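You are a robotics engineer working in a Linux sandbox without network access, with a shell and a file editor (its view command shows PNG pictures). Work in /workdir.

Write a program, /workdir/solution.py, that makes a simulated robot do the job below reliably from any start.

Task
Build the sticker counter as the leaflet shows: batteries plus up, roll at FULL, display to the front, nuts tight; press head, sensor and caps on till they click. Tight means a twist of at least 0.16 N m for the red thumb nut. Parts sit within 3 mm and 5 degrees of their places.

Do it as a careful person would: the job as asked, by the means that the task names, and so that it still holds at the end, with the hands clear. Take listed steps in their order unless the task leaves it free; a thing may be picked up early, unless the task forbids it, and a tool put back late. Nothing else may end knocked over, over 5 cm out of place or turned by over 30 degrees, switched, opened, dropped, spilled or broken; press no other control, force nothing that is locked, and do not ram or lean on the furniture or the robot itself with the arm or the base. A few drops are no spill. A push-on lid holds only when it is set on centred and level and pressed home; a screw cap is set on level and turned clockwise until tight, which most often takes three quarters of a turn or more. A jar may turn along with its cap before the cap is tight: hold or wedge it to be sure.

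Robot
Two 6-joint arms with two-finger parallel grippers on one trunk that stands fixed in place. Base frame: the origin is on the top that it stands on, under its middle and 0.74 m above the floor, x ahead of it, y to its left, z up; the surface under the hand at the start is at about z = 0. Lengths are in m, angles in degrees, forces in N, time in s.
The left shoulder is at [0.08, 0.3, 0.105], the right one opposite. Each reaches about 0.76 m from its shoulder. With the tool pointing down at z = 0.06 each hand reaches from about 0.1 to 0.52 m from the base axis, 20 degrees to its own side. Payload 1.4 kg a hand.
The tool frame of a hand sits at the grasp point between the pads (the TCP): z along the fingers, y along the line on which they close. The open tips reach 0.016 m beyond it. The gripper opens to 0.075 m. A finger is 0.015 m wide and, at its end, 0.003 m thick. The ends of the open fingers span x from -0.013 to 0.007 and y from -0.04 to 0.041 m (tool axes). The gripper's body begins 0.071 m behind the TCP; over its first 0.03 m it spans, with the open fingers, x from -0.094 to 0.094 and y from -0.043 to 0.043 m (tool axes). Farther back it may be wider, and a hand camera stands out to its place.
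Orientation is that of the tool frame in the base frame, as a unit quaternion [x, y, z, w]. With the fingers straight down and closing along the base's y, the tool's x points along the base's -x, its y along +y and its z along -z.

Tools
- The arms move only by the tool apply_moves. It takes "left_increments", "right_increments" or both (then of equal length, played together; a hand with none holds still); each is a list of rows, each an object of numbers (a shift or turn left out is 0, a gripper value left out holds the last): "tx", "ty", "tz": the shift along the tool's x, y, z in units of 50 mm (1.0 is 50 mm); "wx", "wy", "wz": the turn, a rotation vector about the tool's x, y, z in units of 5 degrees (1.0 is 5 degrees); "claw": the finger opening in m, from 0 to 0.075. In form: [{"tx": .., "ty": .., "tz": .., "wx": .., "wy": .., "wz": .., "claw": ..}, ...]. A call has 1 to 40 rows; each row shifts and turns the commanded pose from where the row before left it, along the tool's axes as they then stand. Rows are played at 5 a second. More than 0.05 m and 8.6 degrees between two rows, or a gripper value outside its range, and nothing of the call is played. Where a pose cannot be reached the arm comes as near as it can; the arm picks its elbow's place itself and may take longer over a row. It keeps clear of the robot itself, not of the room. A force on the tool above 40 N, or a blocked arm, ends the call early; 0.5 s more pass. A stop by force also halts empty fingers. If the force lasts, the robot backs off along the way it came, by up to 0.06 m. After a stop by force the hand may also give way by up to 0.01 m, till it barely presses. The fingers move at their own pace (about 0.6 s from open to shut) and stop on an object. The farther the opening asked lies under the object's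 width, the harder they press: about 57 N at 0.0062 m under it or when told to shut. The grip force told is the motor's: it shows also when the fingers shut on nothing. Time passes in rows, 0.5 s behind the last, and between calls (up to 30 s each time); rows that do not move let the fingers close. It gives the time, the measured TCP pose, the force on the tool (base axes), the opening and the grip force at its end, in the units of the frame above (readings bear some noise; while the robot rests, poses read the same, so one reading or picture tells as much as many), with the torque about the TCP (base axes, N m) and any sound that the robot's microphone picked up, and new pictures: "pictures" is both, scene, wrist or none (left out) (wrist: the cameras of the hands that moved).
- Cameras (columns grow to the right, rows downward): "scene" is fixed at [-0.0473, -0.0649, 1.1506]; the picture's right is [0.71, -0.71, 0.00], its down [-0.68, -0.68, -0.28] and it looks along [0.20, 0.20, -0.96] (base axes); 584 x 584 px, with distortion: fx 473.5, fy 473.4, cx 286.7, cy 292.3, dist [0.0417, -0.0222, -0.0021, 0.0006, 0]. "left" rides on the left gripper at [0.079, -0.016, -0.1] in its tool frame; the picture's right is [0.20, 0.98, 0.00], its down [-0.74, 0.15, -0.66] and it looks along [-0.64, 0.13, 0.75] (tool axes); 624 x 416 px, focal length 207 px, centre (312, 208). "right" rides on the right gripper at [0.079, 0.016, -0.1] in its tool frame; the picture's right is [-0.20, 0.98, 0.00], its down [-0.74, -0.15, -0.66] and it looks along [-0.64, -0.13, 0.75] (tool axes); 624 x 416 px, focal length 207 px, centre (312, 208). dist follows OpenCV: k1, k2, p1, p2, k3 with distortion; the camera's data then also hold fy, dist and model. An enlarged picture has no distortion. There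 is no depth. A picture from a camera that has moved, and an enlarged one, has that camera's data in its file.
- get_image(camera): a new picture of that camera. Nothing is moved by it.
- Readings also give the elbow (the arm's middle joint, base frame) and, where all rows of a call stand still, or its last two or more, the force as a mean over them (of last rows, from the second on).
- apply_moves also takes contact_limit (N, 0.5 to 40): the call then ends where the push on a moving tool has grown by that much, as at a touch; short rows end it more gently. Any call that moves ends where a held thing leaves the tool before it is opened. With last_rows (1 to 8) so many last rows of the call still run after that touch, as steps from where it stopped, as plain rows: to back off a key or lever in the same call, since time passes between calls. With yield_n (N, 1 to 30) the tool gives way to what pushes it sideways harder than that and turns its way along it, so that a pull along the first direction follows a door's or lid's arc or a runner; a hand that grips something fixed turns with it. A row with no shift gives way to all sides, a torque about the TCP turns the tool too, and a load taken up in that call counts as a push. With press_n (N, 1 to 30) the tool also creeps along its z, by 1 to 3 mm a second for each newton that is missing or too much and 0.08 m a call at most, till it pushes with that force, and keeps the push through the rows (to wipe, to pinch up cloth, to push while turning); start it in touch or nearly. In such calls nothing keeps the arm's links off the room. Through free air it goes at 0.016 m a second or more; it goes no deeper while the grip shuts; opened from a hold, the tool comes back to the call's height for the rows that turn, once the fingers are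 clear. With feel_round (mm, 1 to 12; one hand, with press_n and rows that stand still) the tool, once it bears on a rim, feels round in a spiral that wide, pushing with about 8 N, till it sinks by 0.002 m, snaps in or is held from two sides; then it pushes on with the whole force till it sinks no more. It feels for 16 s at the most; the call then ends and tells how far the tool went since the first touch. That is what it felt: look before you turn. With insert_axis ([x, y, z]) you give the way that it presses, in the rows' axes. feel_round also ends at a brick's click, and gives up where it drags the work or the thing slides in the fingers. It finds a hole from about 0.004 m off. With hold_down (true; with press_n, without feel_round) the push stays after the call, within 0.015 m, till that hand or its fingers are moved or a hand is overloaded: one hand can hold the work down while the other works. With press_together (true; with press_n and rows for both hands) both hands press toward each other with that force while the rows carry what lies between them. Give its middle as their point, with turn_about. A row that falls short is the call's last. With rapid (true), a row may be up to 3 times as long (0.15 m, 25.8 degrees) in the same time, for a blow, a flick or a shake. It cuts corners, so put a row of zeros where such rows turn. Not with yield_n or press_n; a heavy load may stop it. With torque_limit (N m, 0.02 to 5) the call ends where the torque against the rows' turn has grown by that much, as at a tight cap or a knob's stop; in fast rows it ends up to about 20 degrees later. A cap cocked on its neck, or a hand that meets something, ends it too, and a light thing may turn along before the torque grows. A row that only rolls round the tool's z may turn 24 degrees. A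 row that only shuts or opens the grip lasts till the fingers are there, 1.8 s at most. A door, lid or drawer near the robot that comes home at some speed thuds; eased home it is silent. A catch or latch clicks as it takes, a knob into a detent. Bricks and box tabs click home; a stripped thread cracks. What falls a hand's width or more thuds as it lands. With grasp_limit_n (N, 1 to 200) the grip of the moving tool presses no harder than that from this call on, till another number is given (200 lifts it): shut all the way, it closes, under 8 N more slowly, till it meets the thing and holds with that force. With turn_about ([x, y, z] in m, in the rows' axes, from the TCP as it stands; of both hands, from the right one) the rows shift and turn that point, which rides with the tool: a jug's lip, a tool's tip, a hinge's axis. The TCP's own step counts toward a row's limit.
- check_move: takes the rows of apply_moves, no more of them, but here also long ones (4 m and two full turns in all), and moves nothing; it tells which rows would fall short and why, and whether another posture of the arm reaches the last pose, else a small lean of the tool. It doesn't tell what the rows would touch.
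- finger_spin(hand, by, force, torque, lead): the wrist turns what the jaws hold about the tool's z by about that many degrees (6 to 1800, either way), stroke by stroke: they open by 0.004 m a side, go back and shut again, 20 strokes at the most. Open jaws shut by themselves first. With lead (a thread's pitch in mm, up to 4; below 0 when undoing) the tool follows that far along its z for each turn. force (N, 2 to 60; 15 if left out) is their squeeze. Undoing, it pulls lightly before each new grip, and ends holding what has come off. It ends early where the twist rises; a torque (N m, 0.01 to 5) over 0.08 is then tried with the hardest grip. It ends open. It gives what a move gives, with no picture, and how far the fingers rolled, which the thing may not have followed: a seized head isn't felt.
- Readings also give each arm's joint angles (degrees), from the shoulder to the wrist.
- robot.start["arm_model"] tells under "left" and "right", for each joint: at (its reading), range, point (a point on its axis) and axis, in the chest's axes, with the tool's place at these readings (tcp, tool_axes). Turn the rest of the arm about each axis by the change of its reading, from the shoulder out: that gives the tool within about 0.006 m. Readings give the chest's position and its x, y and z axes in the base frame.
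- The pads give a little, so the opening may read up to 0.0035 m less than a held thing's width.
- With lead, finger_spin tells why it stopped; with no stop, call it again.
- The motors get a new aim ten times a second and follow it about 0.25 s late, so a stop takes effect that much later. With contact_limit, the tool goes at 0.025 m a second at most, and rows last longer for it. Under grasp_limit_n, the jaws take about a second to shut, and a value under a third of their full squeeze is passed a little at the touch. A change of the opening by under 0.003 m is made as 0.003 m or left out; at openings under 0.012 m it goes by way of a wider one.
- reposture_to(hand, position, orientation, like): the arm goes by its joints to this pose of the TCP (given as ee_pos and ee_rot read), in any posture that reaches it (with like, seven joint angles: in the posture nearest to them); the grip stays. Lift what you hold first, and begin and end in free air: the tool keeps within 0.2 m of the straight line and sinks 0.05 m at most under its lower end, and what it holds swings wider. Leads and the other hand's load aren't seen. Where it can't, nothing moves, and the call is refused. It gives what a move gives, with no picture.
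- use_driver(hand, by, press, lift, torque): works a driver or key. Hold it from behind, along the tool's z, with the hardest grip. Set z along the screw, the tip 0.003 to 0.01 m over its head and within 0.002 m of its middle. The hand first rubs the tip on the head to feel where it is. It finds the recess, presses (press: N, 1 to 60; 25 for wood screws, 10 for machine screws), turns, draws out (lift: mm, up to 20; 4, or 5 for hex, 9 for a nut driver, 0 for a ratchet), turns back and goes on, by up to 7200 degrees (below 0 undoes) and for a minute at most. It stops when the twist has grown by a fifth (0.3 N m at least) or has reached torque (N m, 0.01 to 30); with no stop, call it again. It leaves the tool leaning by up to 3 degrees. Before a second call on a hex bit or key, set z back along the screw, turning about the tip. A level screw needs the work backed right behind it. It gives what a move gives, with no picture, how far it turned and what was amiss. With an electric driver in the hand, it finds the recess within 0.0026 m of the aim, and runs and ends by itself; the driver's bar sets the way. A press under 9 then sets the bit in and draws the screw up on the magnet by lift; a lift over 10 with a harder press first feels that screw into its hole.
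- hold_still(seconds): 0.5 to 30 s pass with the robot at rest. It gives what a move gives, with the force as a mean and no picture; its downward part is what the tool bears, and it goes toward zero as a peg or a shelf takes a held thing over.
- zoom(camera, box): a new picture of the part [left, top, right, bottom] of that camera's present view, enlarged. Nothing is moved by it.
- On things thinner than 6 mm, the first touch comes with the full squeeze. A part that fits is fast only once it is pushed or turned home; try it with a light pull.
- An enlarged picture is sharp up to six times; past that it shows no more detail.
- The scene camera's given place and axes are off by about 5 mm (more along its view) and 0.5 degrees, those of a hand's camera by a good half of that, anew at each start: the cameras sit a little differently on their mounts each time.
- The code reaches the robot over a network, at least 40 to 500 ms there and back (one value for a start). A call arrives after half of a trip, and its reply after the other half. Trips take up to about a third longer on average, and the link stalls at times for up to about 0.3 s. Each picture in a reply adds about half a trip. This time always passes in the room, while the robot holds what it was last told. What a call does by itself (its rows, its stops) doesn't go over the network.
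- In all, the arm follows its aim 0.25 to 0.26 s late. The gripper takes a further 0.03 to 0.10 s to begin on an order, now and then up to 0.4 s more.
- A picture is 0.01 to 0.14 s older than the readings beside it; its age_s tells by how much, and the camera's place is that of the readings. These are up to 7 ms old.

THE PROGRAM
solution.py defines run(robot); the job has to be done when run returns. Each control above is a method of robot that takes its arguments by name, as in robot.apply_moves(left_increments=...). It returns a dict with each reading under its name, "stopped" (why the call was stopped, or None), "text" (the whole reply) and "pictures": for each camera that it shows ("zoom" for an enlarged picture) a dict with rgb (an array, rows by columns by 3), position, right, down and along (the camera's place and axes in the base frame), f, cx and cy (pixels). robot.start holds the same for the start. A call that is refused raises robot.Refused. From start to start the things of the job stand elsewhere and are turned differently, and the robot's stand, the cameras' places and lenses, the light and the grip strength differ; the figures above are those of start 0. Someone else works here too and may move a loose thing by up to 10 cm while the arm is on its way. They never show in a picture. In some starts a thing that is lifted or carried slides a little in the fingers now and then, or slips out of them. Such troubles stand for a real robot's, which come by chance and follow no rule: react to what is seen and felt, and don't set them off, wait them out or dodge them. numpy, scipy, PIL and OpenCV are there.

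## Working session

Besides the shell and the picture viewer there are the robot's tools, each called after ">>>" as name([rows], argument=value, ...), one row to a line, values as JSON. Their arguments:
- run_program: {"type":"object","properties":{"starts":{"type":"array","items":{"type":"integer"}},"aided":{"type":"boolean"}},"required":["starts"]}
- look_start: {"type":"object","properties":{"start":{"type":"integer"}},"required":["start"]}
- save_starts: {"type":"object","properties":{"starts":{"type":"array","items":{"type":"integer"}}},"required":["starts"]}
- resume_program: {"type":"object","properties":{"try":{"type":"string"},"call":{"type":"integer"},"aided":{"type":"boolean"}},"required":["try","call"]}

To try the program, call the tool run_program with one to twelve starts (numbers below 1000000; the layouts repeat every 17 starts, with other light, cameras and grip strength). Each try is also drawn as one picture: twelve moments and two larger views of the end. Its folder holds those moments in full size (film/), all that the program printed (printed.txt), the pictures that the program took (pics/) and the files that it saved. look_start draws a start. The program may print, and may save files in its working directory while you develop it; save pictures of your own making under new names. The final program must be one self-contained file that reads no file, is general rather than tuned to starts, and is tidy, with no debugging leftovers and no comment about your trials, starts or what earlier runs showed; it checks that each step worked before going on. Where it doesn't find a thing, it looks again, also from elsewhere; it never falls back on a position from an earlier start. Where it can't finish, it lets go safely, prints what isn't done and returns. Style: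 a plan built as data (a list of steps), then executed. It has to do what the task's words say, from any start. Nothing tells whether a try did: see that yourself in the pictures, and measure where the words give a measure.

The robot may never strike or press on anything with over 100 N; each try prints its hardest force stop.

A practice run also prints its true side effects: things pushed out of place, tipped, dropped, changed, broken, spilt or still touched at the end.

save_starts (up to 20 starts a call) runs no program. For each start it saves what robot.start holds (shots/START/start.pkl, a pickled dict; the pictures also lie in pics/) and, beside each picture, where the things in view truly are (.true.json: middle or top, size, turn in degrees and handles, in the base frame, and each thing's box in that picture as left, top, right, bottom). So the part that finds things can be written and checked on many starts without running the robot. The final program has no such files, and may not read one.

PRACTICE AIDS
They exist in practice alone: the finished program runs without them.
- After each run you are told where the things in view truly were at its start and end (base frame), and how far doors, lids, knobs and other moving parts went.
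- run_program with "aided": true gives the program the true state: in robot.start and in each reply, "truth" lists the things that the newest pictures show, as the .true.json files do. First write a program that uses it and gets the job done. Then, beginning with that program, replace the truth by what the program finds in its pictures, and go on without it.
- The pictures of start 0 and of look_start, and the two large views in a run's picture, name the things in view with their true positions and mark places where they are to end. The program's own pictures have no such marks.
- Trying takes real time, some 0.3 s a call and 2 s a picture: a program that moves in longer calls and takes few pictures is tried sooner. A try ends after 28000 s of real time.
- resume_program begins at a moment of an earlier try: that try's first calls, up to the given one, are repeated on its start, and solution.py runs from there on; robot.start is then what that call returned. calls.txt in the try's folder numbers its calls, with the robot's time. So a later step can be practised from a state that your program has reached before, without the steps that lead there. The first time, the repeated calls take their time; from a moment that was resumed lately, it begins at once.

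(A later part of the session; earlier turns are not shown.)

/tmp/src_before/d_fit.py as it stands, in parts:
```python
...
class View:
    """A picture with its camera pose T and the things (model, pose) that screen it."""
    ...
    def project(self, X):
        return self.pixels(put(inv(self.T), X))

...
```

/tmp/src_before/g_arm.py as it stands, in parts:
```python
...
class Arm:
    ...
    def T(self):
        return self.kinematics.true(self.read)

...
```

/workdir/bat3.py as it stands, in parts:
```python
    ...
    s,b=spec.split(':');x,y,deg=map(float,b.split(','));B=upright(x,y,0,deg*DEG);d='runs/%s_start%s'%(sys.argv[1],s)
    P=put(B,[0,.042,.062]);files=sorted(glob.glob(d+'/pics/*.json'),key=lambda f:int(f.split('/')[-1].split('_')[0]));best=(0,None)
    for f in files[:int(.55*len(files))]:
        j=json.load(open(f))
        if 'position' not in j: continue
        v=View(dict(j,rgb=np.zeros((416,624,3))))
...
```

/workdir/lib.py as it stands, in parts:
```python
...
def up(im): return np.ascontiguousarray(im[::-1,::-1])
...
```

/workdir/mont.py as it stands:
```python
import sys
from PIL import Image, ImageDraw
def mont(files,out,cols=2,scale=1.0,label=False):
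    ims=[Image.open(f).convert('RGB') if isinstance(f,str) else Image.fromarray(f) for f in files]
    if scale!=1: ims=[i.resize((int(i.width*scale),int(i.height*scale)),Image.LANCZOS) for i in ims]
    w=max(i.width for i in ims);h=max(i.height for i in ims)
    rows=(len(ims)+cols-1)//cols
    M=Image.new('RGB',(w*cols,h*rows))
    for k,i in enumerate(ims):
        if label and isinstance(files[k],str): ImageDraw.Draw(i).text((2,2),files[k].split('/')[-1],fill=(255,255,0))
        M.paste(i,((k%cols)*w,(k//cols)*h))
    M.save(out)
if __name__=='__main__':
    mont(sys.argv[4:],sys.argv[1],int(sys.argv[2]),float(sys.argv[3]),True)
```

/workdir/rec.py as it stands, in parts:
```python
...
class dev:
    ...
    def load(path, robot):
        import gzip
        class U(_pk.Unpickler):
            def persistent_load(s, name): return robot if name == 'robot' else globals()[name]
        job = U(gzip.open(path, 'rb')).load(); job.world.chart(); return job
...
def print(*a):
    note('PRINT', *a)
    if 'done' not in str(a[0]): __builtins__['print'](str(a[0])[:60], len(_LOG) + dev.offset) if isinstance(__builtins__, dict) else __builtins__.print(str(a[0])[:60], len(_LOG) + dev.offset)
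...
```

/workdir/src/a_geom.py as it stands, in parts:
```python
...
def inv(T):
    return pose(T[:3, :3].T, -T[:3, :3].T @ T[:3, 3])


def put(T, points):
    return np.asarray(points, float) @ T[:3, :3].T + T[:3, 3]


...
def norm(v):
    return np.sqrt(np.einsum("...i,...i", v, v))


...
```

>>> run_program(starts=[95,98,99,100,101,102,103,104,105,106,107,108])

```text
start 95: the program ran to its end; ended at 1465 s after 707 calls; force stops 0; side effects: none; picture: runs/035_start95/film.png
truly, at the start (base frame, m): sticker counter base middle [0.335, -0.18, 0.05], turned -90.0 degrees; brass thrust bush middle [0.146, 0.102, 0.006], turned 151.0 degrees; orange reel platter middle [0.298, 0.028, 0.018], turned -172.0 degrees; clear top flange middle [0.149, -0.128, 0.008], turned 142.0 degrees; brass thrust bush middle [0.208, -0.033, 0.006], turned 173.0 degrees; orange reel platter middle [0.465, 0.096, 0.018], turned -127.0 degrees; clear top flange middle [0.446, -0.662, 0.008], turned -166.0 degrees; full sticker roll middle [0.328, 0.264, 0.017], turned 48.0 degrees; empty card core middle [0.117, -0.025, 0.017], turned -82.0 degrees; white guide roller middle [0.353, -0.594, 0.018], turned -19.0 degrees; white guide roller middle [0.376, -0.363, 0.018], turned -73.0 degrees; white guide roller middle [0.075, -0.462, 0.018], turned 127.0 degrees; green battery middle [0.447, -0.159, 0.025], turned -61.0 degrees; green battery middle [0.395, -0.493, 0.025], turned -41.0 degrees; red thumb nut middle [0.477, -0.039, 0.007], turned 154.0 degrees; red thumb nut middle [0.481, -0.095, 0.007], turned 96.0 degrees
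truly, at the end (base frame, m): sticker counter base middle [0.335, -0.18, 0.05], turned -90.0 degrees; orange reel platter middle [0.357, -0.265, 0.05], turned 128.0 degrees; clear top flange middle [0.357, -0.095, 0.078], turned 112.0 degrees; orange reel platter middle [0.357, -0.095, 0.05], turned -142.0 degrees; clear top flange middle [0.357, -0.265, 0.078], turned -92.0 degrees; full sticker roll middle [0.357, -0.095, 0.053], turned 3.0 degrees; empty card core middle [0.357, -0.265, 0.053], turned -141.0 degrees; white guide roller middle [0.285, -0.296, 0.052], turned -35.0 degrees; white guide roller middle [0.281, -0.118, 0.052], turned -56.0 degrees; white guide roller middle [0.281, -0.238, 0.052], turned -142.0 degrees; red thumb nut middle [0.357, -0.095, 0.093], turned -56.0 degrees; red thumb nut middle [0.357, -0.265, 0.093], turned -8.0 degrees; black pin cap middle [0.281, -0.238, 0.076], turned 177.0 degrees; black pin cap middle [0.285, -0.296, 0.076], turned 59.0 degrees; black pin cap middle [0.281, -0.118, 0.076], turned 173.0 degrees; yellow fork sensor middle [0.281, -0.18, 0.047], turned -90.0 degrees
battery 1: done
battery 2: done
sensor: done
head: done
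bush 1: done
bush 2: done
platter 1: done
platter 2: done
full roll: done
empty core: done
flange 1: done
flange 2: done
nut 1: done
nut 2: done
roller 1: the roller slipped out of the fingers
roller 1: done
roller 2: done
roller 3: done
cap 1: done
cap 2: done
cap 3: done
The sticker counter is built.

start 98: the program ran to its end; ended at 1772 s after 786 calls; force stops 0; side effects: none; picture: runs/035_start98/film.png
truly, at the start (base frame, m): sticker counter base middle [0.355, 0.126, 0.05], turned -90.0 degrees; brass thrust bush middle [0.301, 0.595, 0.006], turned 154.0 degrees; orange reel platter middle [0.099, 0.502, 0.018], turned 8.0 degrees; clear top flange middle [0.113, 0.029, 0.008], turned -175.0 degrees; brass thrust bush middle [0.238, 0.231, 0.006], turned -43.0 degrees; orange reel platter middle [0.3, 0.372, 0.018], turned -72.0 degrees; clear top flange middle [0.565, -0.161, 0.008], turned 16.0 degrees; full sticker roll middle [0.46, 0.446, 0.017], turned -159.0 degrees; empty card core middle [0.299, 0.513, 0.017], turned -108.0 degrees; white guide roller middle [0.266, -0.045, 0.018], turned -18.0 degrees; white guide roller middle [0.387, -0.056, 0.018], turned 169.0 degrees; white guide roller middle [0.485, -0.147, 0.018], turned -34.0 degrees; green battery middle [0.384, -0.129, 0.025], turned 77.0 degrees; green battery middle [0.472, -0.033, 0.025], turned 65.0 degrees; red thumb nut middle [0.39, 0.387, 0.007], turned 27.0 degrees; red thumb nut middle [0.474, 0.18, 0.007], turned 37.0 degrees
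truly, at the end (base frame, m): sticker counter base middle [0.355, 0.126, 0.05], turned -90.0 degrees; orange reel platter middle [0.377, 0.211, 0.05], turned -83.0 degrees; clear top flange middle [0.378, 0.211, 0.078], turned -132.0 degrees; orange reel platter middle [0.376, 0.041, 0.05], turned -132.0 degrees; clear top flange middle [0.376, 0.042, 0.078], turned 47.0 degrees; full sticker roll middle [0.377, 0.211, 0.053], turned 141.0 degrees; empty card core middle [0.376, 0.042, 0.053], turned 155.0 degrees; white guide roller middle [0.302, 0.189, 0.052], turned -19.0 degrees; white guide roller middle [0.301, 0.069, 0.052], turned -41.0 degrees; white guide roller middle [0.305, 0.011, 0.052], turned 25.0 degrees; red thumb nut middle [0.378, 0.211, 0.093], turned -3.0 degrees; red thumb nut middle [0.376, 0.041, 0.093], turned -83.0 degrees; black pin cap middle [0.304, 0.011, 0.076], turned -5.0 degrees; black pin cap middle [0.301, 0.069, 0.076], turned -177.0 degrees; black pin cap middle [0.301, 0.189, 0.076], turned -128.0 degrees; yellow fork sensor middle [0.301, 0.127, 0.047], turned -90.0 degrees
battery 1: the battery slipped out of the fingers
battery 1: done
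battery 2: done
sensor: done
head: done
bush 1: done
bush 2: done
platter 1: done
platter 2: done
full roll: done
empty core: done
flange 1: the flange is not where it was
flange 1: the flange slipped out of the fingers
flange 1: done
flange 2: done
nut 1: done
nut 2: done
roller 1: done
roller 2: done
roller 3: done
cap 1: done
cap 2: done
cap 3: done
The sticker counter is built.

start 99: the program ran to its end; ended at 1677 s after 804 calls; force stops 0; side effects: none; picture: runs/035_start99/film.png
truly, at the start (base frame, m): sticker counter base middle [0.333, 0.108, 0.05], turned -82.0 degrees; brass thrust bush middle [0.439, 0.465, 0.006], turned 165.0 degrees; orange reel platter middle [0.192, 0.35, 0.018], turned -50.0 degrees; clear top flange middle [0.215, -0.366, 0.008], turned -22.0 degrees; brass thrust bush middle [0.197, 0.475, 0.006], turned -36.0 degrees; orange reel platter middle [0.395, 0.326, 0.018], turned 164.0 degrees; clear top flange middle [0.144, 0.058, 0.008], turned 16.0 degrees; full sticker roll middle [0.371, 0.465, 0.017], turned -85.0 degrees; empty card core middle [0.339, 0.592, 0.017], turned 13.0 degrees; white guide roller middle [0.108, -0.167, 0.018], turned -95.0 degrees; white guide roller middle [0.574, -0.18, 0.018], turned -50.0 degrees; white guide roller middle [0.3, -0.331, 0.018], turned 2.0 degrees; green battery middle [0.404, -0.108, 0.025], turned 15.0 degrees; green battery middle [0.117, -0.074, 0.025], turned -38.0 degrees; red thumb nut middle [0.482, 0.082, 0.007], turned 104.0 degrees; red thumb nut middle [0.471, 0.218, 0.007], turned 2.0 degrees
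truly, at the end (base frame, m): sticker counter base middle [0.333, 0.108, 0.05], turned -83.0 degrees; orange reel platter middle [0.344, 0.195, 0.05], turned -13.0 degrees; clear top flange middle [0.366, 0.026, 0.078], turned -90.0 degrees; orange reel platter middle [0.366, 0.026, 0.05], turned 111.0 degrees; clear top flange middle [0.343, 0.195, 0.078], turned 83.0 degrees; full sticker roll middle [0.344, 0.196, 0.053], turned -77.0 degrees; empty card core middle [0.365, 0.026, 0.053], turned -69.0 degrees; white guide roller middle [0.272, 0.162, 0.052], turned 153.0 degrees; white guide roller middle [0.287, 0.043, 0.052], turned -147.0 degrees; white guide roller middle [0.299, -0.014, 0.052], turned 40.0 degrees; red thumb nut middle [0.366, 0.026, 0.093], turned 142.0 degrees; red thumb nut middle [0.344, 0.195, 0.093], turned 70.0 degrees; black pin cap middle [0.299, -0.014, 0.076], turned 158.0 degrees; black pin cap middle [0.271, 0.162, 0.076], turned 140.0 degrees; black pin cap middle [0.287, 0.043, 0.076], turned 28.0 degrees; yellow fork sensor middle [0.28, 0.101, 0.047], turned 97.0 degrees
battery 1: done
battery 2: done
sensor: done
head: done
bush 1: done
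bush 2: the bush slipped out of the fingers
bush 2: done
platter 1: done
platter 2: done
full roll: done
empty core: done
flange 1: done
flange 2: done
nut 1: done
nut 2: done
roller 1: done
roller 2: done
roller 3: done
cap 1: done
cap 2: done
cap 3: done
The sticker counter is built.

start 100: the program ran to its end; ended at 1493 s after 695 calls; force stops 0; side effects: none; picture: runs/035_start100/film.png
truly, at the start (base frame, m): sticker counter base middle [0.335, -0.18, 0.05], turned -90.0 degrees; brass thrust bush middle [0.296, 0.274, 0.006], turned -75.0 degrees; orange reel platter middle [0.277, 0.166, 0.018], turned -68.0 degrees; clear top flange middle [0.285, -0.387, 0.008], turned -70.0 degrees; brass thrust bush middle [0.171, 0.079, 0.006], turned 45.0 degrees; orange reel platter middle [0.16, -0.056, 0.018], turned -40.0 degrees; clear top flange middle [0.398, -0.397, 0.008], turned 180.0 degrees; full sticker roll middle [0.431, 0.016, 0.017], turned -153.0 degrees; empty card core middle [0.519, 0.111, 0.017], turned -26.0 degrees; white guide roller middle [0.369, -0.657, 0.018], turned -138.0 degrees; white guide roller middle [0.221, -0.597, 0.018], turned 72.0 degrees; white guide roller middle [0.214, -0.156, 0.018], turned 149.0 degrees; green battery middle [0.465, -0.198, 0.025], turned -23.0 degrees; green battery middle [0.305, -0.613, 0.025], turned -140.0 degrees; red thumb nut middle [0.487, -0.057, 0.007], turned -159.0 degrees; red thumb nut middle [0.331, 0.006, 0.007], turned 159.0 degrees
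truly, at the end (base frame, m): sticker counter base middle [0.335, -0.18, 0.05], turned -90.0 degrees; brass thrust bush middle [0.357, -0.095, 0.026], turned -12.0 degrees; orange reel platter middle [0.357, -0.095, 0.05], turned 97.0 degrees; clear top flange middle [0.357, -0.095, 0.078], turned -9.0 degrees; brass thrust bush middle [0.357, -0.265, 0.026], turned -16.0 degrees; orange reel platter middle [0.357, -0.265, 0.05], turned -99.0 degrees; clear top flange middle [0.357, -0.265, 0.078], turned -164.0 degrees; full sticker roll middle [0.358, -0.095, 0.053], turned 132.0 degrees; empty card core middle [0.357, -0.265, 0.053], turned -131.0 degrees; white guide roller middle [0.285, -0.296, 0.052], turned 101.0 degrees; white guide roller middle [0.281, -0.238, 0.052], turned 147.0 degrees; white guide roller middle [0.281, -0.118, 0.052], turned 80.0 degrees; red thumb nut middle [0.357, -0.265, 0.093], turned 157.0 degrees; red thumb nut middle [0.357, -0.095, 0.093], turned 174.0 degrees; black pin cap middle [0.281, -0.238, 0.076], turned -106.0 degrees; black pin cap middle [0.285, -0.296, 0.076], turned -96.0 degrees
battery 1: done
battery 2: done
sensor: done
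head: done
bush 1: done
bush 2: done
platter 1: done
platter 2: done
full roll: done
empty core: done
flange 1: done
flange 2: done
nut 1: done
nut 2: done
roller 1: done
roller 2: done
roller 3: the fingers met something on their way to the roller
roller 3: done
cap 1: done
cap 2: the cap slipped out of the fingers
cap 2: done
cap 3: done
The sticker counter is built.

start 101: the program ran to its end; ended at 1996 s after 916 calls; force stops 0; side effects: none; picture: runs/035_start101/film.png
truly, at the start (base frame, m): sticker counter base middle [0.275, 0.004, 0.05], turned 2.0 degrees; brass thrust bush middle [0.32, 0.358, 0.006], turned -112.0 degrees; orange reel platter middle [0.336, 0.168, 0.018], turned 84.0 degrees; clear top flange middle [0.523, -0.335, 0.008], turned -114.0 degrees; brass thrust bush middle [0.227, 0.337, 0.006], turned 97.0 degrees; orange reel platter middle [0.419, 0.302, 0.018], turned -153.0 degrees; clear top flange middle [0.409, -0.166, 0.008], turned -100.0 degrees; full sticker roll middle [0.399, 0.418, 0.017], turned -122.0 degrees; white guide roller middle [0.409, -0.426, 0.018], turned -140.0 degrees; white guide roller middle [0.233, -0.366, 0.018], turned 131.0 degrees; white guide roller middle [0.284, -0.402, 0.018], turned 177.0 degrees; green battery middle [0.294, -0.232, 0.025], turned -135.0 degrees; green battery middle [0.261, -0.445, 0.025], turned 50.0 degrees; red thumb nut middle [0.478, 0.182, 0.007], turned 177.0 degrees; red thumb nut middle [0.502, -0.006, 0.007], turned -160.0 degrees; black pin cap middle [0.315, -0.194, 0.006], turned -173.0 degrees
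truly, at the end (base frame, m): sticker counter base middle [0.275, 0.004, 0.05], turned 2.0 degrees; orange reel platter middle [0.189, 0.023, 0.05], turned 42.0 degrees; clear top flange middle [0.359, 0.029, 0.078], turned 143.0 degrees; orange reel platter middle [0.359, 0.029, 0.05], turned 164.0 degrees; clear top flange middle [0.189, 0.024, 0.078], turned -82.0 degrees; full sticker roll middle [0.19, 0.023, 0.053], turned 150.0 degrees; empty card core middle [0.36, 0.029, 0.053], turned 84.0 degrees; white guide roller middle [0.392, -0.043, 0.052], turned 163.0 degrees; white guide roller middle [0.214, -0.052, 0.052], turned -168.0 degrees; white guide roller middle [0.335, -0.048, 0.052], turned 22.0 degrees; red thumb nut middle [0.359, 0.029, 0.093], turned 142.0 degrees; black pin cap middle [0.392, -0.042, 0.076], turned -156.0 degrees; black pin cap middle [0.214, -0.052, 0.076], turned 99.0 degrees; black pin cap middle [0.334, -0.048, 0.076], turned -97.0 degrees; yellow fork sensor middle [0.276, -0.05, 0.047], turned -178.0 degrees; counter head middle [0.273, 0.046, 0.051], turned 2.0 degrees
battery 1: done
battery 2: done
sensor: done
head: the head slipped out of the fingers
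head: the fingers missed the head
head: the fingers met something on their way to the head
head: done
bush 1: done
bush 2: done
platter 1: done
platter 2: done
full roll: done
empty core: done
flange 1: done
flange 2: done
nut 1: done
nut 2: done
roller 1: done
roller 2: the roller slipped out of the fingers
roller 2: done
roller 3: done
cap 1: done
cap 2: the cap is not where it was
cap 2: done
cap 3: done
The sticker counter is built.

start 102: the program ran to its end; ended at 1370 s after 750 calls; force stops 0; side effects: none; picture: runs/035_start102/film.png
truly, at the start (base frame, m): sticker counter base middle [0.335, 0.12, 0.05], turned -90.0 degrees; brass thrust bush middle [0.496, 0.342, 0.006], turned 122.0 degrees; orange reel platter middle [0.211, 0.354, 0.018], turned 152.0 degrees; clear top flange middle [0.143, -0.033, 0.008], turned -82.0 degrees; brass thrust bush middle [0.125, 0.504, 0.006], turned -61.0 degrees; clear top flange middle [0.422, -0.355, 0.008], turned 110.0 degrees; full sticker roll middle [0.414, 0.369, 0.017], turned 142.0 degrees; empty card core middle [0.313, 0.314, 0.017], turned -179.0 degrees; white guide roller middle [0.49, -0.158, 0.018], turned 141.0 degrees; white guide roller middle [0.398, -0.116, 0.018], turned 159.0 degrees; white guide roller middle [0.474, 0.012, 0.018], turned -135.0 degrees; green battery middle [0.334, -0.259, 0.025], turned -14.0 degrees; green battery middle [0.497, -0.091, 0.025], turned 116.0 degrees; red thumb nut middle [0.449, 0.221, 0.007], turned -154.0 degrees; red thumb nut middle [0.46, 0.141, 0.007], turned 175.0 degrees; black pin cap middle [0.435, -0.066, 0.006], turned -133.0 degrees
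truly, at the end (base frame, m): sticker counter base middle [0.335, 0.12, 0.05], turned -90.0 degrees; orange reel platter middle [0.357, 0.205, 0.05], turned 167.0 degrees; clear top flange middle [0.357, 0.205, 0.078], turned 23.0 degrees; orange reel platter middle [0.357, 0.035, 0.05], turned 57.0 degrees; clear top flange middle [0.357, 0.035, 0.078], turned 4.0 degrees; full sticker roll middle [0.356, 0.205, 0.053], turned 127.0 degrees; empty card core middle [0.356, 0.036, 0.053], turned 121.0 degrees; white guide roller middle [0.285, 0.004, 0.052], turned -145.0 degrees; white guide roller middle [0.281, 0.062, 0.052], turned -170.0 degrees; white guide roller middle [0.281, 0.182, 0.052], turned -105.0 degrees; red thumb nut middle [0.357, 0.205, 0.093], turned -140.0 degrees; red thumb nut middle [0.357, 0.035, 0.093], turned 176.0 degrees; black pin cap middle [0.281, 0.182, 0.076], turned -28.0 degrees; black pin cap middle [0.281, 0.062, 0.076], turned 163.0 degrees; black pin cap middle [0.285, 0.004, 0.076], turned 137.0 degrees; yellow fork sensor middle [0.281, 0.12, 0.047], turned 90.0 degrees
battery 1: done
battery 2: done
sensor: done
head: done
bush 1: done
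bush 2: done
platter 1: done
platter 2: done
full roll: done
empty core: done
flange 1: done
flange 2: done
nut 1: done
nut 2: done
roller 1: done
roller 2: done
roller 3: done
cap 1: done
cap 2: done
cap 3: done
The sticker counter is built.

start 103: the program ran to its end; ended at 1396 s after 735 calls; force stops 0; side effects: none; picture: runs/035_start103/film.png
truly, at the start (base frame, m): sticker counter base middle [0.344, 0.127, 0.05], turned -89.0 degrees; orange reel platter middle [0.302, 0.469, 0.018], turned 22.0 degrees; clear top flange middle [0.191, -0.028, 0.008], turned -24.0 degrees; brass thrust bush middle [0.089, 0.576, 0.006], turned 150.0 degrees; orange reel platter middle [0.292, 0.34, 0.018], turned 166.0 degrees; clear top flange middle [0.387, -0.101, 0.008], turned 169.0 degrees; full sticker roll middle [0.435, 0.487, 0.017], turned -32.0 degrees; empty card core middle [0.147, 0.418, 0.017], turned -91.0 degrees; white guide roller middle [0.218, 0.128, 0.018], turned 70.0 degrees; white guide roller middle [0.467, -0.097, 0.018], turned -28.0 degrees; white guide roller middle [0.148, -0.128, 0.018], turned -87.0 degrees; green battery middle [0.615, -0.138, 0.025], turned 146.0 degrees; green battery middle [0.111, -0.118, 0.025], turned 136.0 degrees; red thumb nut middle [0.465, 0.107, 0.007], turned -46.0 degrees; red thumb nut middle [0.46, 0.209, 0.007], turned -167.0 degrees; black pin cap middle [0.396, -0.305, 0.006], turned -28.0 degrees
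truly, at the end (base frame, m): sticker counter base middle [0.344, 0.127, 0.05], turned -89.0 degrees; orange reel platter middle [0.365, 0.212, 0.05], turned -22.0 degrees; clear top flange middle [0.365, 0.212, 0.078], turned 22.0 degrees; orange reel platter middle [0.367, 0.042, 0.05], turned 107.0 degrees; clear top flange middle [0.367, 0.042, 0.078], turned -26.0 degrees; full sticker roll middle [0.365, 0.211, 0.053], turned -121.0 degrees; empty card core middle [0.367, 0.042, 0.053], turned -90.0 degrees; white guide roller middle [0.289, 0.188, 0.052], turned 99.0 degrees; white guide roller middle [0.291, 0.068, 0.052], turned -42.0 degrees; white guide roller middle [0.296, 0.01, 0.052], turned -130.0 degrees; red thumb nut middle [0.368, 0.042, 0.093], turned 178.0 degrees; red thumb nut middle [0.365, 0.212, 0.093], turned 179.0 degrees; black pin cap middle [0.291, 0.068, 0.076], turned 33.0 degrees; black pin cap middle [0.296, 0.01, 0.076], turned -126.0 degrees; black pin cap middle [0.289, 0.188, 0.076], turned 57.0 degrees; yellow fork sensor middle [0.29, 0.126, 0.047], turned -89.0 degrees
battery 1: done
battery 2: done
sensor: done
head: done
bush 1: done
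bush 2: done
platter 1: done
platter 2: done
full roll: done
empty core: done
flange 1: done
flange 2: done
nut 1: done
nut 2: done
roller 1: done
roller 2: done
roller 3: done
cap 1: done
cap 2: done
cap 3: done
The sticker counter is built.

start 104: the program ran to its end; ended at 1390 s after 703 calls; force stops 0; side effects: none; picture: runs/035_start104/film.png
truly, at the start (base frame, m): sticker counter base middle [0.292, 0.076, 0.05], turned 0.0 degrees; brass thrust bush middle [0.099, 0.407, 0.006], turned -25.0 degrees; orange reel platter middle [0.251, 0.306, 0.018], turned 40.0 degrees; clear top flange middle [0.245, -0.338, 0.008], turned -138.0 degrees; brass thrust bush middle [0.2, 0.44, 0.006], turned 45.0 degrees; orange reel platter middle [0.376, 0.234, 0.018], turned -92.0 degrees; clear top flange middle [0.433, -0.098, 0.008], turned -179.0 degrees; full sticker roll middle [0.487, 0.432, 0.017], turned 20.0 degrees; empty card core middle [0.288, 0.468, 0.017], turned -153.0 degrees; white guide roller middle [0.563, -0.156, 0.018], turned -7.0 degrees; white guide roller middle [0.465, -0.274, 0.018], turned -41.0 degrees; white guide roller middle [0.502, -0.158, 0.018], turned -69.0 degrees; green battery middle [0.347, -0.133, 0.025], turned 88.0 degrees; green battery middle [0.488, -0.217, 0.025], turned -151.0 degrees; red thumb nut middle [0.387, 0.374, 0.007], turned 7.0 degrees; red thumb nut middle [0.484, 0.189, 0.007], turned 45.0 degrees
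truly, at the end (base frame, m): sticker counter base middle [0.292, 0.076, 0.05], turned 0.0 degrees; orange reel platter middle [0.208, 0.099, 0.05], turned -10.0 degrees; clear top flange middle [0.208, 0.099, 0.078], turned -169.0 degrees; orange reel platter middle [0.377, 0.098, 0.05], turned -103.0 degrees; clear top flange middle [0.377, 0.098, 0.078], turned -59.0 degrees; full sticker roll middle [0.208, 0.099, 0.053], turned -175.0 degrees; empty card core middle [0.376, 0.098, 0.053], turned 146.0 degrees; white guide roller middle [0.408, 0.025, 0.052], turned 67.0 degrees; white guide roller middle [0.23, 0.022, 0.052], turned -26.0 degrees; white guide roller middle [0.35, 0.021, 0.052], turned -54.0 degrees; red thumb nut middle [0.207, 0.099, 0.093], turned -53.0 degrees; red thumb nut middle [0.377, 0.097, 0.093], turned 106.0 degrees; black pin cap middle [0.23, 0.023, 0.076], turned 156.0 degrees; black pin cap middle [0.408, 0.025, 0.076], turned -34.0 degrees; black pin cap middle [0.35, 0.022, 0.076], turned 136.0 degrees; yellow fork sensor middle [0.292, 0.022, 0.047], turned 180.0 degrees
battery 1: done
battery 2: done
sensor: done
head: done
bush 1: the bush is not where it was
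bush 1: done
bush 2: done
platter 1: done
platter 2: done
full roll: done
empty core: done
flange 1: done
flange 2: done
nut 1: done
nut 2: done
roller 1: done
roller 2: done
roller 3: done
cap 1: done
cap 2: done
cap 3: done
The sticker counter is built.

start 105: the program ran to its end; ended at 2290 s after 579 calls; force stops 0; side effects: none; picture: runs/035_start105/film.png
truly, at the start (base frame, m): sticker counter base middle [0.335, 0.12, 0.05], turned -90.0 degrees; brass thrust bush middle [0.157, 0.252, 0.006], turned -165.0 degrees; orange reel platter middle [0.277, 0.502, 0.018], turned 143.0 degrees; clear top flange middle [0.192, -0.297, 0.008], turned 90.0 degrees; brass thrust bush middle [0.18, 0.439, 0.006], turned 34.0 degrees; orange reel platter middle [0.461, 0.341, 0.018], turned 179.0 degrees; clear top flange middle [0.47, -0.085, 0.008], turned -102.0 degrees; full sticker roll middle [0.4, 0.432, 0.017], turned 180.0 degrees; empty card core middle [0.338, 0.364, 0.017], turned -18.0 degrees; white guide roller middle [0.333, -0.114, 0.018], turned 69.0 degrees; white guide roller middle [0.129, -0.001, 0.018], turned -159.0 degrees; white guide roller middle [0.371, -0.285, 0.018], turned -37.0 degrees; green battery middle [0.376, -0.109, 0.025], turned 146.0 degrees; green battery middle [0.583, -0.138, 0.025], turned -105.0 degrees; red thumb nut middle [0.495, 0.23, 0.007], turned 171.0 degrees; red thumb nut middle [0.486, 0.097, 0.007], turned -100.0 degrees
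truly, at the end (base frame, m): sticker counter base middle [0.335, 0.12, 0.05], turned -90.0 degrees; brass thrust bush middle [0.093, 0.233, 0.006], turned -165.0 degrees; orange reel platter middle [0.277, 0.502, 0.018], turned 143.0 degrees; clear top flange middle [0.192, -0.297, 0.008], turned 90.0 degrees; brass thrust bush middle [0.357, 0.205, 0.026], turned -42.0 degrees; orange reel platter middle [0.461, 0.341, 0.018], turned 179.0 degrees; clear top flange middle [0.47, -0.085, 0.008], turned -102.0 degrees; full sticker roll middle [0.4, 0.432, 0.017], turned 180.0 degrees; white guide roller middle [0.333, -0.114, 0.018], turned 69.0 degrees; white guide roller middle [0.129, -0.001, 0.018], turned -159.0 degrees; white guide roller middle [0.371, -0.285, 0.018], turned -37.0 degrees; red thumb nut middle [0.495, 0.23, 0.007], turned 171.0 degrees; red thumb nut middle [0.486, 0.097, 0.007], turned -100.0 degrees; black pin cap middle [0.536, -0.163, 0.006], turned 64.0 degrees; black pin cap middle [0.226, -0.131, 0.006], turned 148.0 degrees; black pin cap middle [0.471, -0.165, 0.006], turned -45.0 degrees
battery 1: done
battery 2: done
sensor: done
head: done
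bush 1: done
bush 2: the bush is not where it was
bush 2: no bush was found
bush 2: no bush was found
bush 2: no bush was found
bush 2: no bush was found
Not done: bush 2, platter 1, platter 2, full roll, empty core, flange 1, flange 2, nut 1, nut 2, roller 1, roller 2, roller 3, cap 1, cap 2, cap 3

start 106: the program ran to its end; ended at 1496 s after 735 calls; force stops 0; side effects: none; picture: runs/035_start106/film.png
truly, at the start (base frame, m): sticker counter base middle [0.337, 0.01, 0.05], turned -93.0 degrees; brass thrust bush middle [0.288, 0.282, 0.006], turned 93.0 degrees; orange reel platter middle [0.178, 0.376, 0.018], turned -117.0 degrees; clear top flange middle [0.162, -0.041, 0.008], turned 7.0 degrees; brass thrust bush middle [0.197, 0.238, 0.006], turned -25.0 degrees; orange reel platter middle [0.376, 0.248, 0.018], turned -173.0 degrees; clear top flange middle [0.393, -0.196, 0.008], turned -178.0 degrees; full sticker roll middle [0.521, 0.331, 0.017], turned 0.0 degrees; empty card core middle [0.394, 0.393, 0.017], turned 25.0 degrees; white guide roller middle [0.295, -0.345, 0.018], turned 112.0 degrees; white guide roller middle [0.428, -0.41, 0.018], turned -129.0 degrees; white guide roller middle [0.194, -0.119, 0.018], turned 176.0 degrees; green battery middle [0.233, -0.443, 0.025], turned -86.0 degrees; green battery middle [0.317, -0.202, 0.025], turned 165.0 degrees; red thumb nut middle [0.473, 0.187, 0.007], turned -113.0 degrees; red thumb nut middle [0.479, 0.1, 0.007], turned 91.0 degrees
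truly, at the end (base frame, m): sticker counter base middle [0.337, 0.01, 0.05], turned -93.0 degrees; orange reel platter middle [0.364, 0.093, 0.05], turned -105.0 degrees; clear top flange middle [0.364, 0.094, 0.078], turned 48.0 degrees; orange reel platter middle [0.354, -0.076, 0.05], turned 153.0 degrees; clear top flange middle [0.354, -0.076, 0.078], turned -151.0 degrees; full sticker roll middle [0.364, 0.094, 0.053], turned -48.0 degrees; empty card core middle [0.354, -0.075, 0.053], turned -38.0 degrees; white guide roller middle [0.28, -0.045, 0.052], turned -87.0 degrees; white guide roller middle [0.28, -0.103, 0.052], turned -12.0 degrees; white guide roller middle [0.287, 0.075, 0.052], turned 157.0 degrees; red thumb nut middle [0.363, 0.093, 0.093], turned -57.0 degrees; red thumb nut middle [0.354, -0.076, 0.093], turned 117.0 degrees; black pin cap middle [0.28, -0.103, 0.076], turned 10.0 degrees; black pin cap middle [0.286, 0.075, 0.076], turned 86.0 degrees; black pin cap middle [0.279, -0.045, 0.076], turned -8.0 degrees; yellow fork sensor middle [0.283, 0.013, 0.047], turned 87.0 degrees
battery 1: done
battery 2: done
sensor: done
head: done
bush 1: done
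bush 2: done
platter 1: done
platter 2: done
full roll: done
empty core: done
flange 1: done
flange 2: done
nut 1: done
nut 2: done
roller 1: done
roller 2: done
roller 3: done
cap 1: done
cap 2: done
cap 3: done
The sticker counter is built.

start 107: the program ran to its end; ended at 1356 s after 688 calls; force stops 0; side effects: none; picture: runs/035_start107/film.png
truly, at the start (base frame, m): sticker counter base middle [0.33, 0.036, 0.05], turned -88.0 degrees; brass thrust bush middle [0.453, 0.236, 0.006], turned -40.0 degrees; orange reel platter middle [0.097, 0.125, 0.018], turned 105.0 degrees; clear top flange middle [0.137, -0.049, 0.008], turned -74.0 degrees; brass thrust bush middle [0.275, 0.264, 0.006], turned 11.0 degrees; orange reel platter middle [0.415, 0.452, 0.018], turned 101.0 degrees; clear top flange middle [0.348, -0.169, 0.008], turned 180.0 degrees; full sticker roll middle [0.352, 0.312, 0.017], turned 146.0 degrees; white guide roller middle [0.549, -0.354, 0.018], turned 23.0 degrees; white guide roller middle [0.309, -0.345, 0.018], turned -177.0 degrees; white guide roller middle [0.418, -0.157, 0.018], turned -28.0 degrees; green battery middle [0.448, -0.052, 0.025], turned -148.0 degrees; green battery middle [0.492, -0.001, 0.025], turned -20.0 degrees; red thumb nut middle [0.46, 0.136, 0.007], turned 176.0 degrees; red thumb nut middle [0.466, 0.066, 0.007], turned -164.0 degrees; black pin cap middle [0.257, -0.342, 0.006], turned -178.0 degrees
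truly, at the end (base frame, m): sticker counter base middle [0.33, 0.036, 0.05], turned -88.0 degrees; orange reel platter middle [0.355, -0.048, 0.05], turned 32.0 degrees; clear top flange middle [0.349, 0.121, 0.078], turned 18.0 degrees; orange reel platter middle [0.35, 0.121, 0.05], turned 43.0 degrees; clear top flange middle [0.355, -0.048, 0.078], turned -164.0 degrees; full sticker roll middle [0.35, 0.121, 0.053], turned 178.0 degrees; empty card core middle [0.355, -0.048, 0.053], turned -5.0 degrees; white guide roller middle [0.284, -0.082, 0.052], turned -95.0 degrees; white guide roller middle [0.278, -0.024, 0.052], turned 39.0 degrees; white guide roller middle [0.274, 0.096, 0.052], turned -158.0 degrees; red thumb nut middle [0.349, 0.121, 0.093], turned -123.0 degrees; red thumb nut middle [0.355, -0.048, 0.093], turned -133.0 degrees; black pin cap middle [0.274, 0.096, 0.076], turned -161.0 degrees; black pin cap middle [0.278, -0.024, 0.076], turned 23.0 degrees; black pin cap middle [0.284, -0.082, 0.076], turned 118.0 degrees; yellow fork sensor middle [0.276, 0.034, 0.047], turned -88.0 degrees
battery 1: done
battery 2: done
sensor: done
head: done
bush 1: done
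bush 2: done
platter 1: done
platter 2: done
full roll: done
empty core: done
flange 1: done
flange 2: done
nut 1: done
nut 2: done
roller 1: done
roller 2: done
roller 3: done
cap 1: done
cap 2: done
cap 3: done
The sticker counter is built.

start 108: the program ran to its end; ended at 1457 s after 726 calls; force stops 0; side effects: none; picture: runs/035_start108/film.png
truly, at the start (base frame, m): sticker counter base middle [0.337, 0.123, 0.05], turned -90.0 degrees; brass thrust bush middle [0.487, 0.301, 0.006], turned 46.0 degrees; orange reel platter middle [0.23, 0.366, 0.018], turned 61.0 degrees; clear top flange middle [0.181, -0.319, 0.008], turned -107.0 degrees; brass thrust bush middle [0.094, 0.446, 0.006], turned 62.0 degrees; orange reel platter middle [0.392, 0.378, 0.018], turned -161.0 degrees; clear top flange middle [0.402, -0.105, 0.008], turned -123.0 degrees; full sticker roll middle [0.311, 0.514, 0.017], turned -102.0 degrees; empty card core middle [0.216, 0.162, 0.017], turned -93.0 degrees; white guide roller middle [0.172, 0.093, 0.018], turned -46.0 degrees; white guide roller middle [0.241, -0.125, 0.018], turned -146.0 degrees; white guide roller middle [0.388, -0.238, 0.018], turned -8.0 degrees; green battery middle [0.189, -0.148, 0.025], turned -64.0 degrees; green battery middle [0.491, 0.107, 0.025], turned 119.0 degrees; red thumb nut middle [0.447, 0.229, 0.007], turned -106.0 degrees; red thumb nut middle [0.457, 0.167, 0.007], turned -25.0 degrees
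truly, at the end (base frame, m): sticker counter base middle [0.337, 0.123, 0.05], turned -90.0 degrees; orange reel platter middle [0.359, 0.039, 0.05], turned -14.0 degrees; clear top flange middle [0.359, 0.038, 0.078], turned 13.0 degrees; orange reel platter middle [0.36, 0.209, 0.05], turned 168.0 degrees; clear top flange middle [0.359, 0.209, 0.078], turned -2.0 degrees; full sticker roll middle [0.36, 0.208, 0.053], turned -132.0 degrees; empty card core middle [0.358, 0.038, 0.053], turned -91.0 degrees; white guide roller middle [0.283, 0.185, 0.052], turned -46.0 degrees; white guide roller middle [0.283, 0.066, 0.052], turned -56.0 degrees; white guide roller middle [0.286, 0.008, 0.052], turned 126.0 degrees; red thumb nut middle [0.36, 0.208, 0.093], turned -91.0 degrees; red thumb nut middle [0.359, 0.038, 0.093], turned 4.0 degrees; black pin cap middle [0.287, 0.008, 0.076], turned -52.0 degrees; black pin cap middle [0.283, 0.186, 0.076], turned 172.0 degrees; black pin cap middle [0.283, 0.066, 0.076], turned 17.0 degrees; yellow fork sensor middle [0.283, 0.124, 0.047], turned -90.0 degrees
battery 1: done
battery 2: done
sensor: done
head: done
bush 1: done
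bush 2: done
platter 1: done
platter 2: done
full roll: done
empty core: done
flange 1: done
flange 2: done
nut 1: done
nut 2: done
roller 1: done
roller 2: done
roller 3: done
cap 1: done
cap 2: done
cap 3: done
The sticker counter is built.
```

```bash
cd /workdir && B="95:0.335,-0.18,-90 98:0.355,0.126,-90 99:0.333,0.108,-83 100:0.335,-0.18,-90 101:0.275,0.004,2 102:0.335,0.12,-90 103:0.344,0.127,-89 104:0.292,0.076,0 106:0.337,0.01,-93 107:0.33,0.036,-88 108:0.337,0.123,-90"; python3 disp2.py 035 $B && cp v/a.png v/disp.png; python3 bat2.py 035 $B && cp v/a.png v/bat2.png; python3 bat3.py 035 $B && cp v/a.png v/bat3.png
cat > chk.py <<'E'
import sys,json
from lib import *
ims=[]
for s,P,r0,frm in [('100',[.281,-.18,.04],.04,.7),('100',[.281,-.118,.07],.03,.9),('101',[.189,.023,.085],.055,.72),('105',[.093,.233,.006],.06,.33)]:
    d='runs/035_start%s'%s;P=np.array(P)
    files=sorted(glob.glob(d+'/pics/*.json'),key=lambda f:int(f.split('/')[-1].split('_')[0]));got=[]
    for f in files[int(frm*len(files)):]:
        j=json.load(open(f));j=j.get('camera',j) if isinstance(j.get('camera'),dict) else j
        if 'position' not in j: continue
        v=View(dict(j,rgb=np.zeros((416,624,3))))
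        if put(inv(v.T),P)[2]<.05: continue
        u=v.project(P);r=int(r0*v.f/norm(v.T[:3,3]-P))
        if not (r*.6<u[0]<624-r*.6 and r*.6<u[1]<260): continue
        im=cv2.imread(f[:-5]+'.png')
        c=up(cv2.resize(cv2.getRectSubPix(im,(2*r,2*r),(float(u[0]),float(u[1]))),(200,200)));cv2.putText(c,s+' '+f.split('/')[-1][:4],(3,18),0,.6,(0,255,255),2);got.append(c)
    print(s,len(got));got=got or [np.zeros((200,200,3),np.uint8)]
    idx=np.linspace(0,len(got)-1,7).astype(int);ims.append(np.hstack([got[i] for i in idx]))
cv2.imwrite('v/chk.png',np.vstack(ims))
E
python3 chk.py
```

```text
100 8
100 4
101 4
105 21
```

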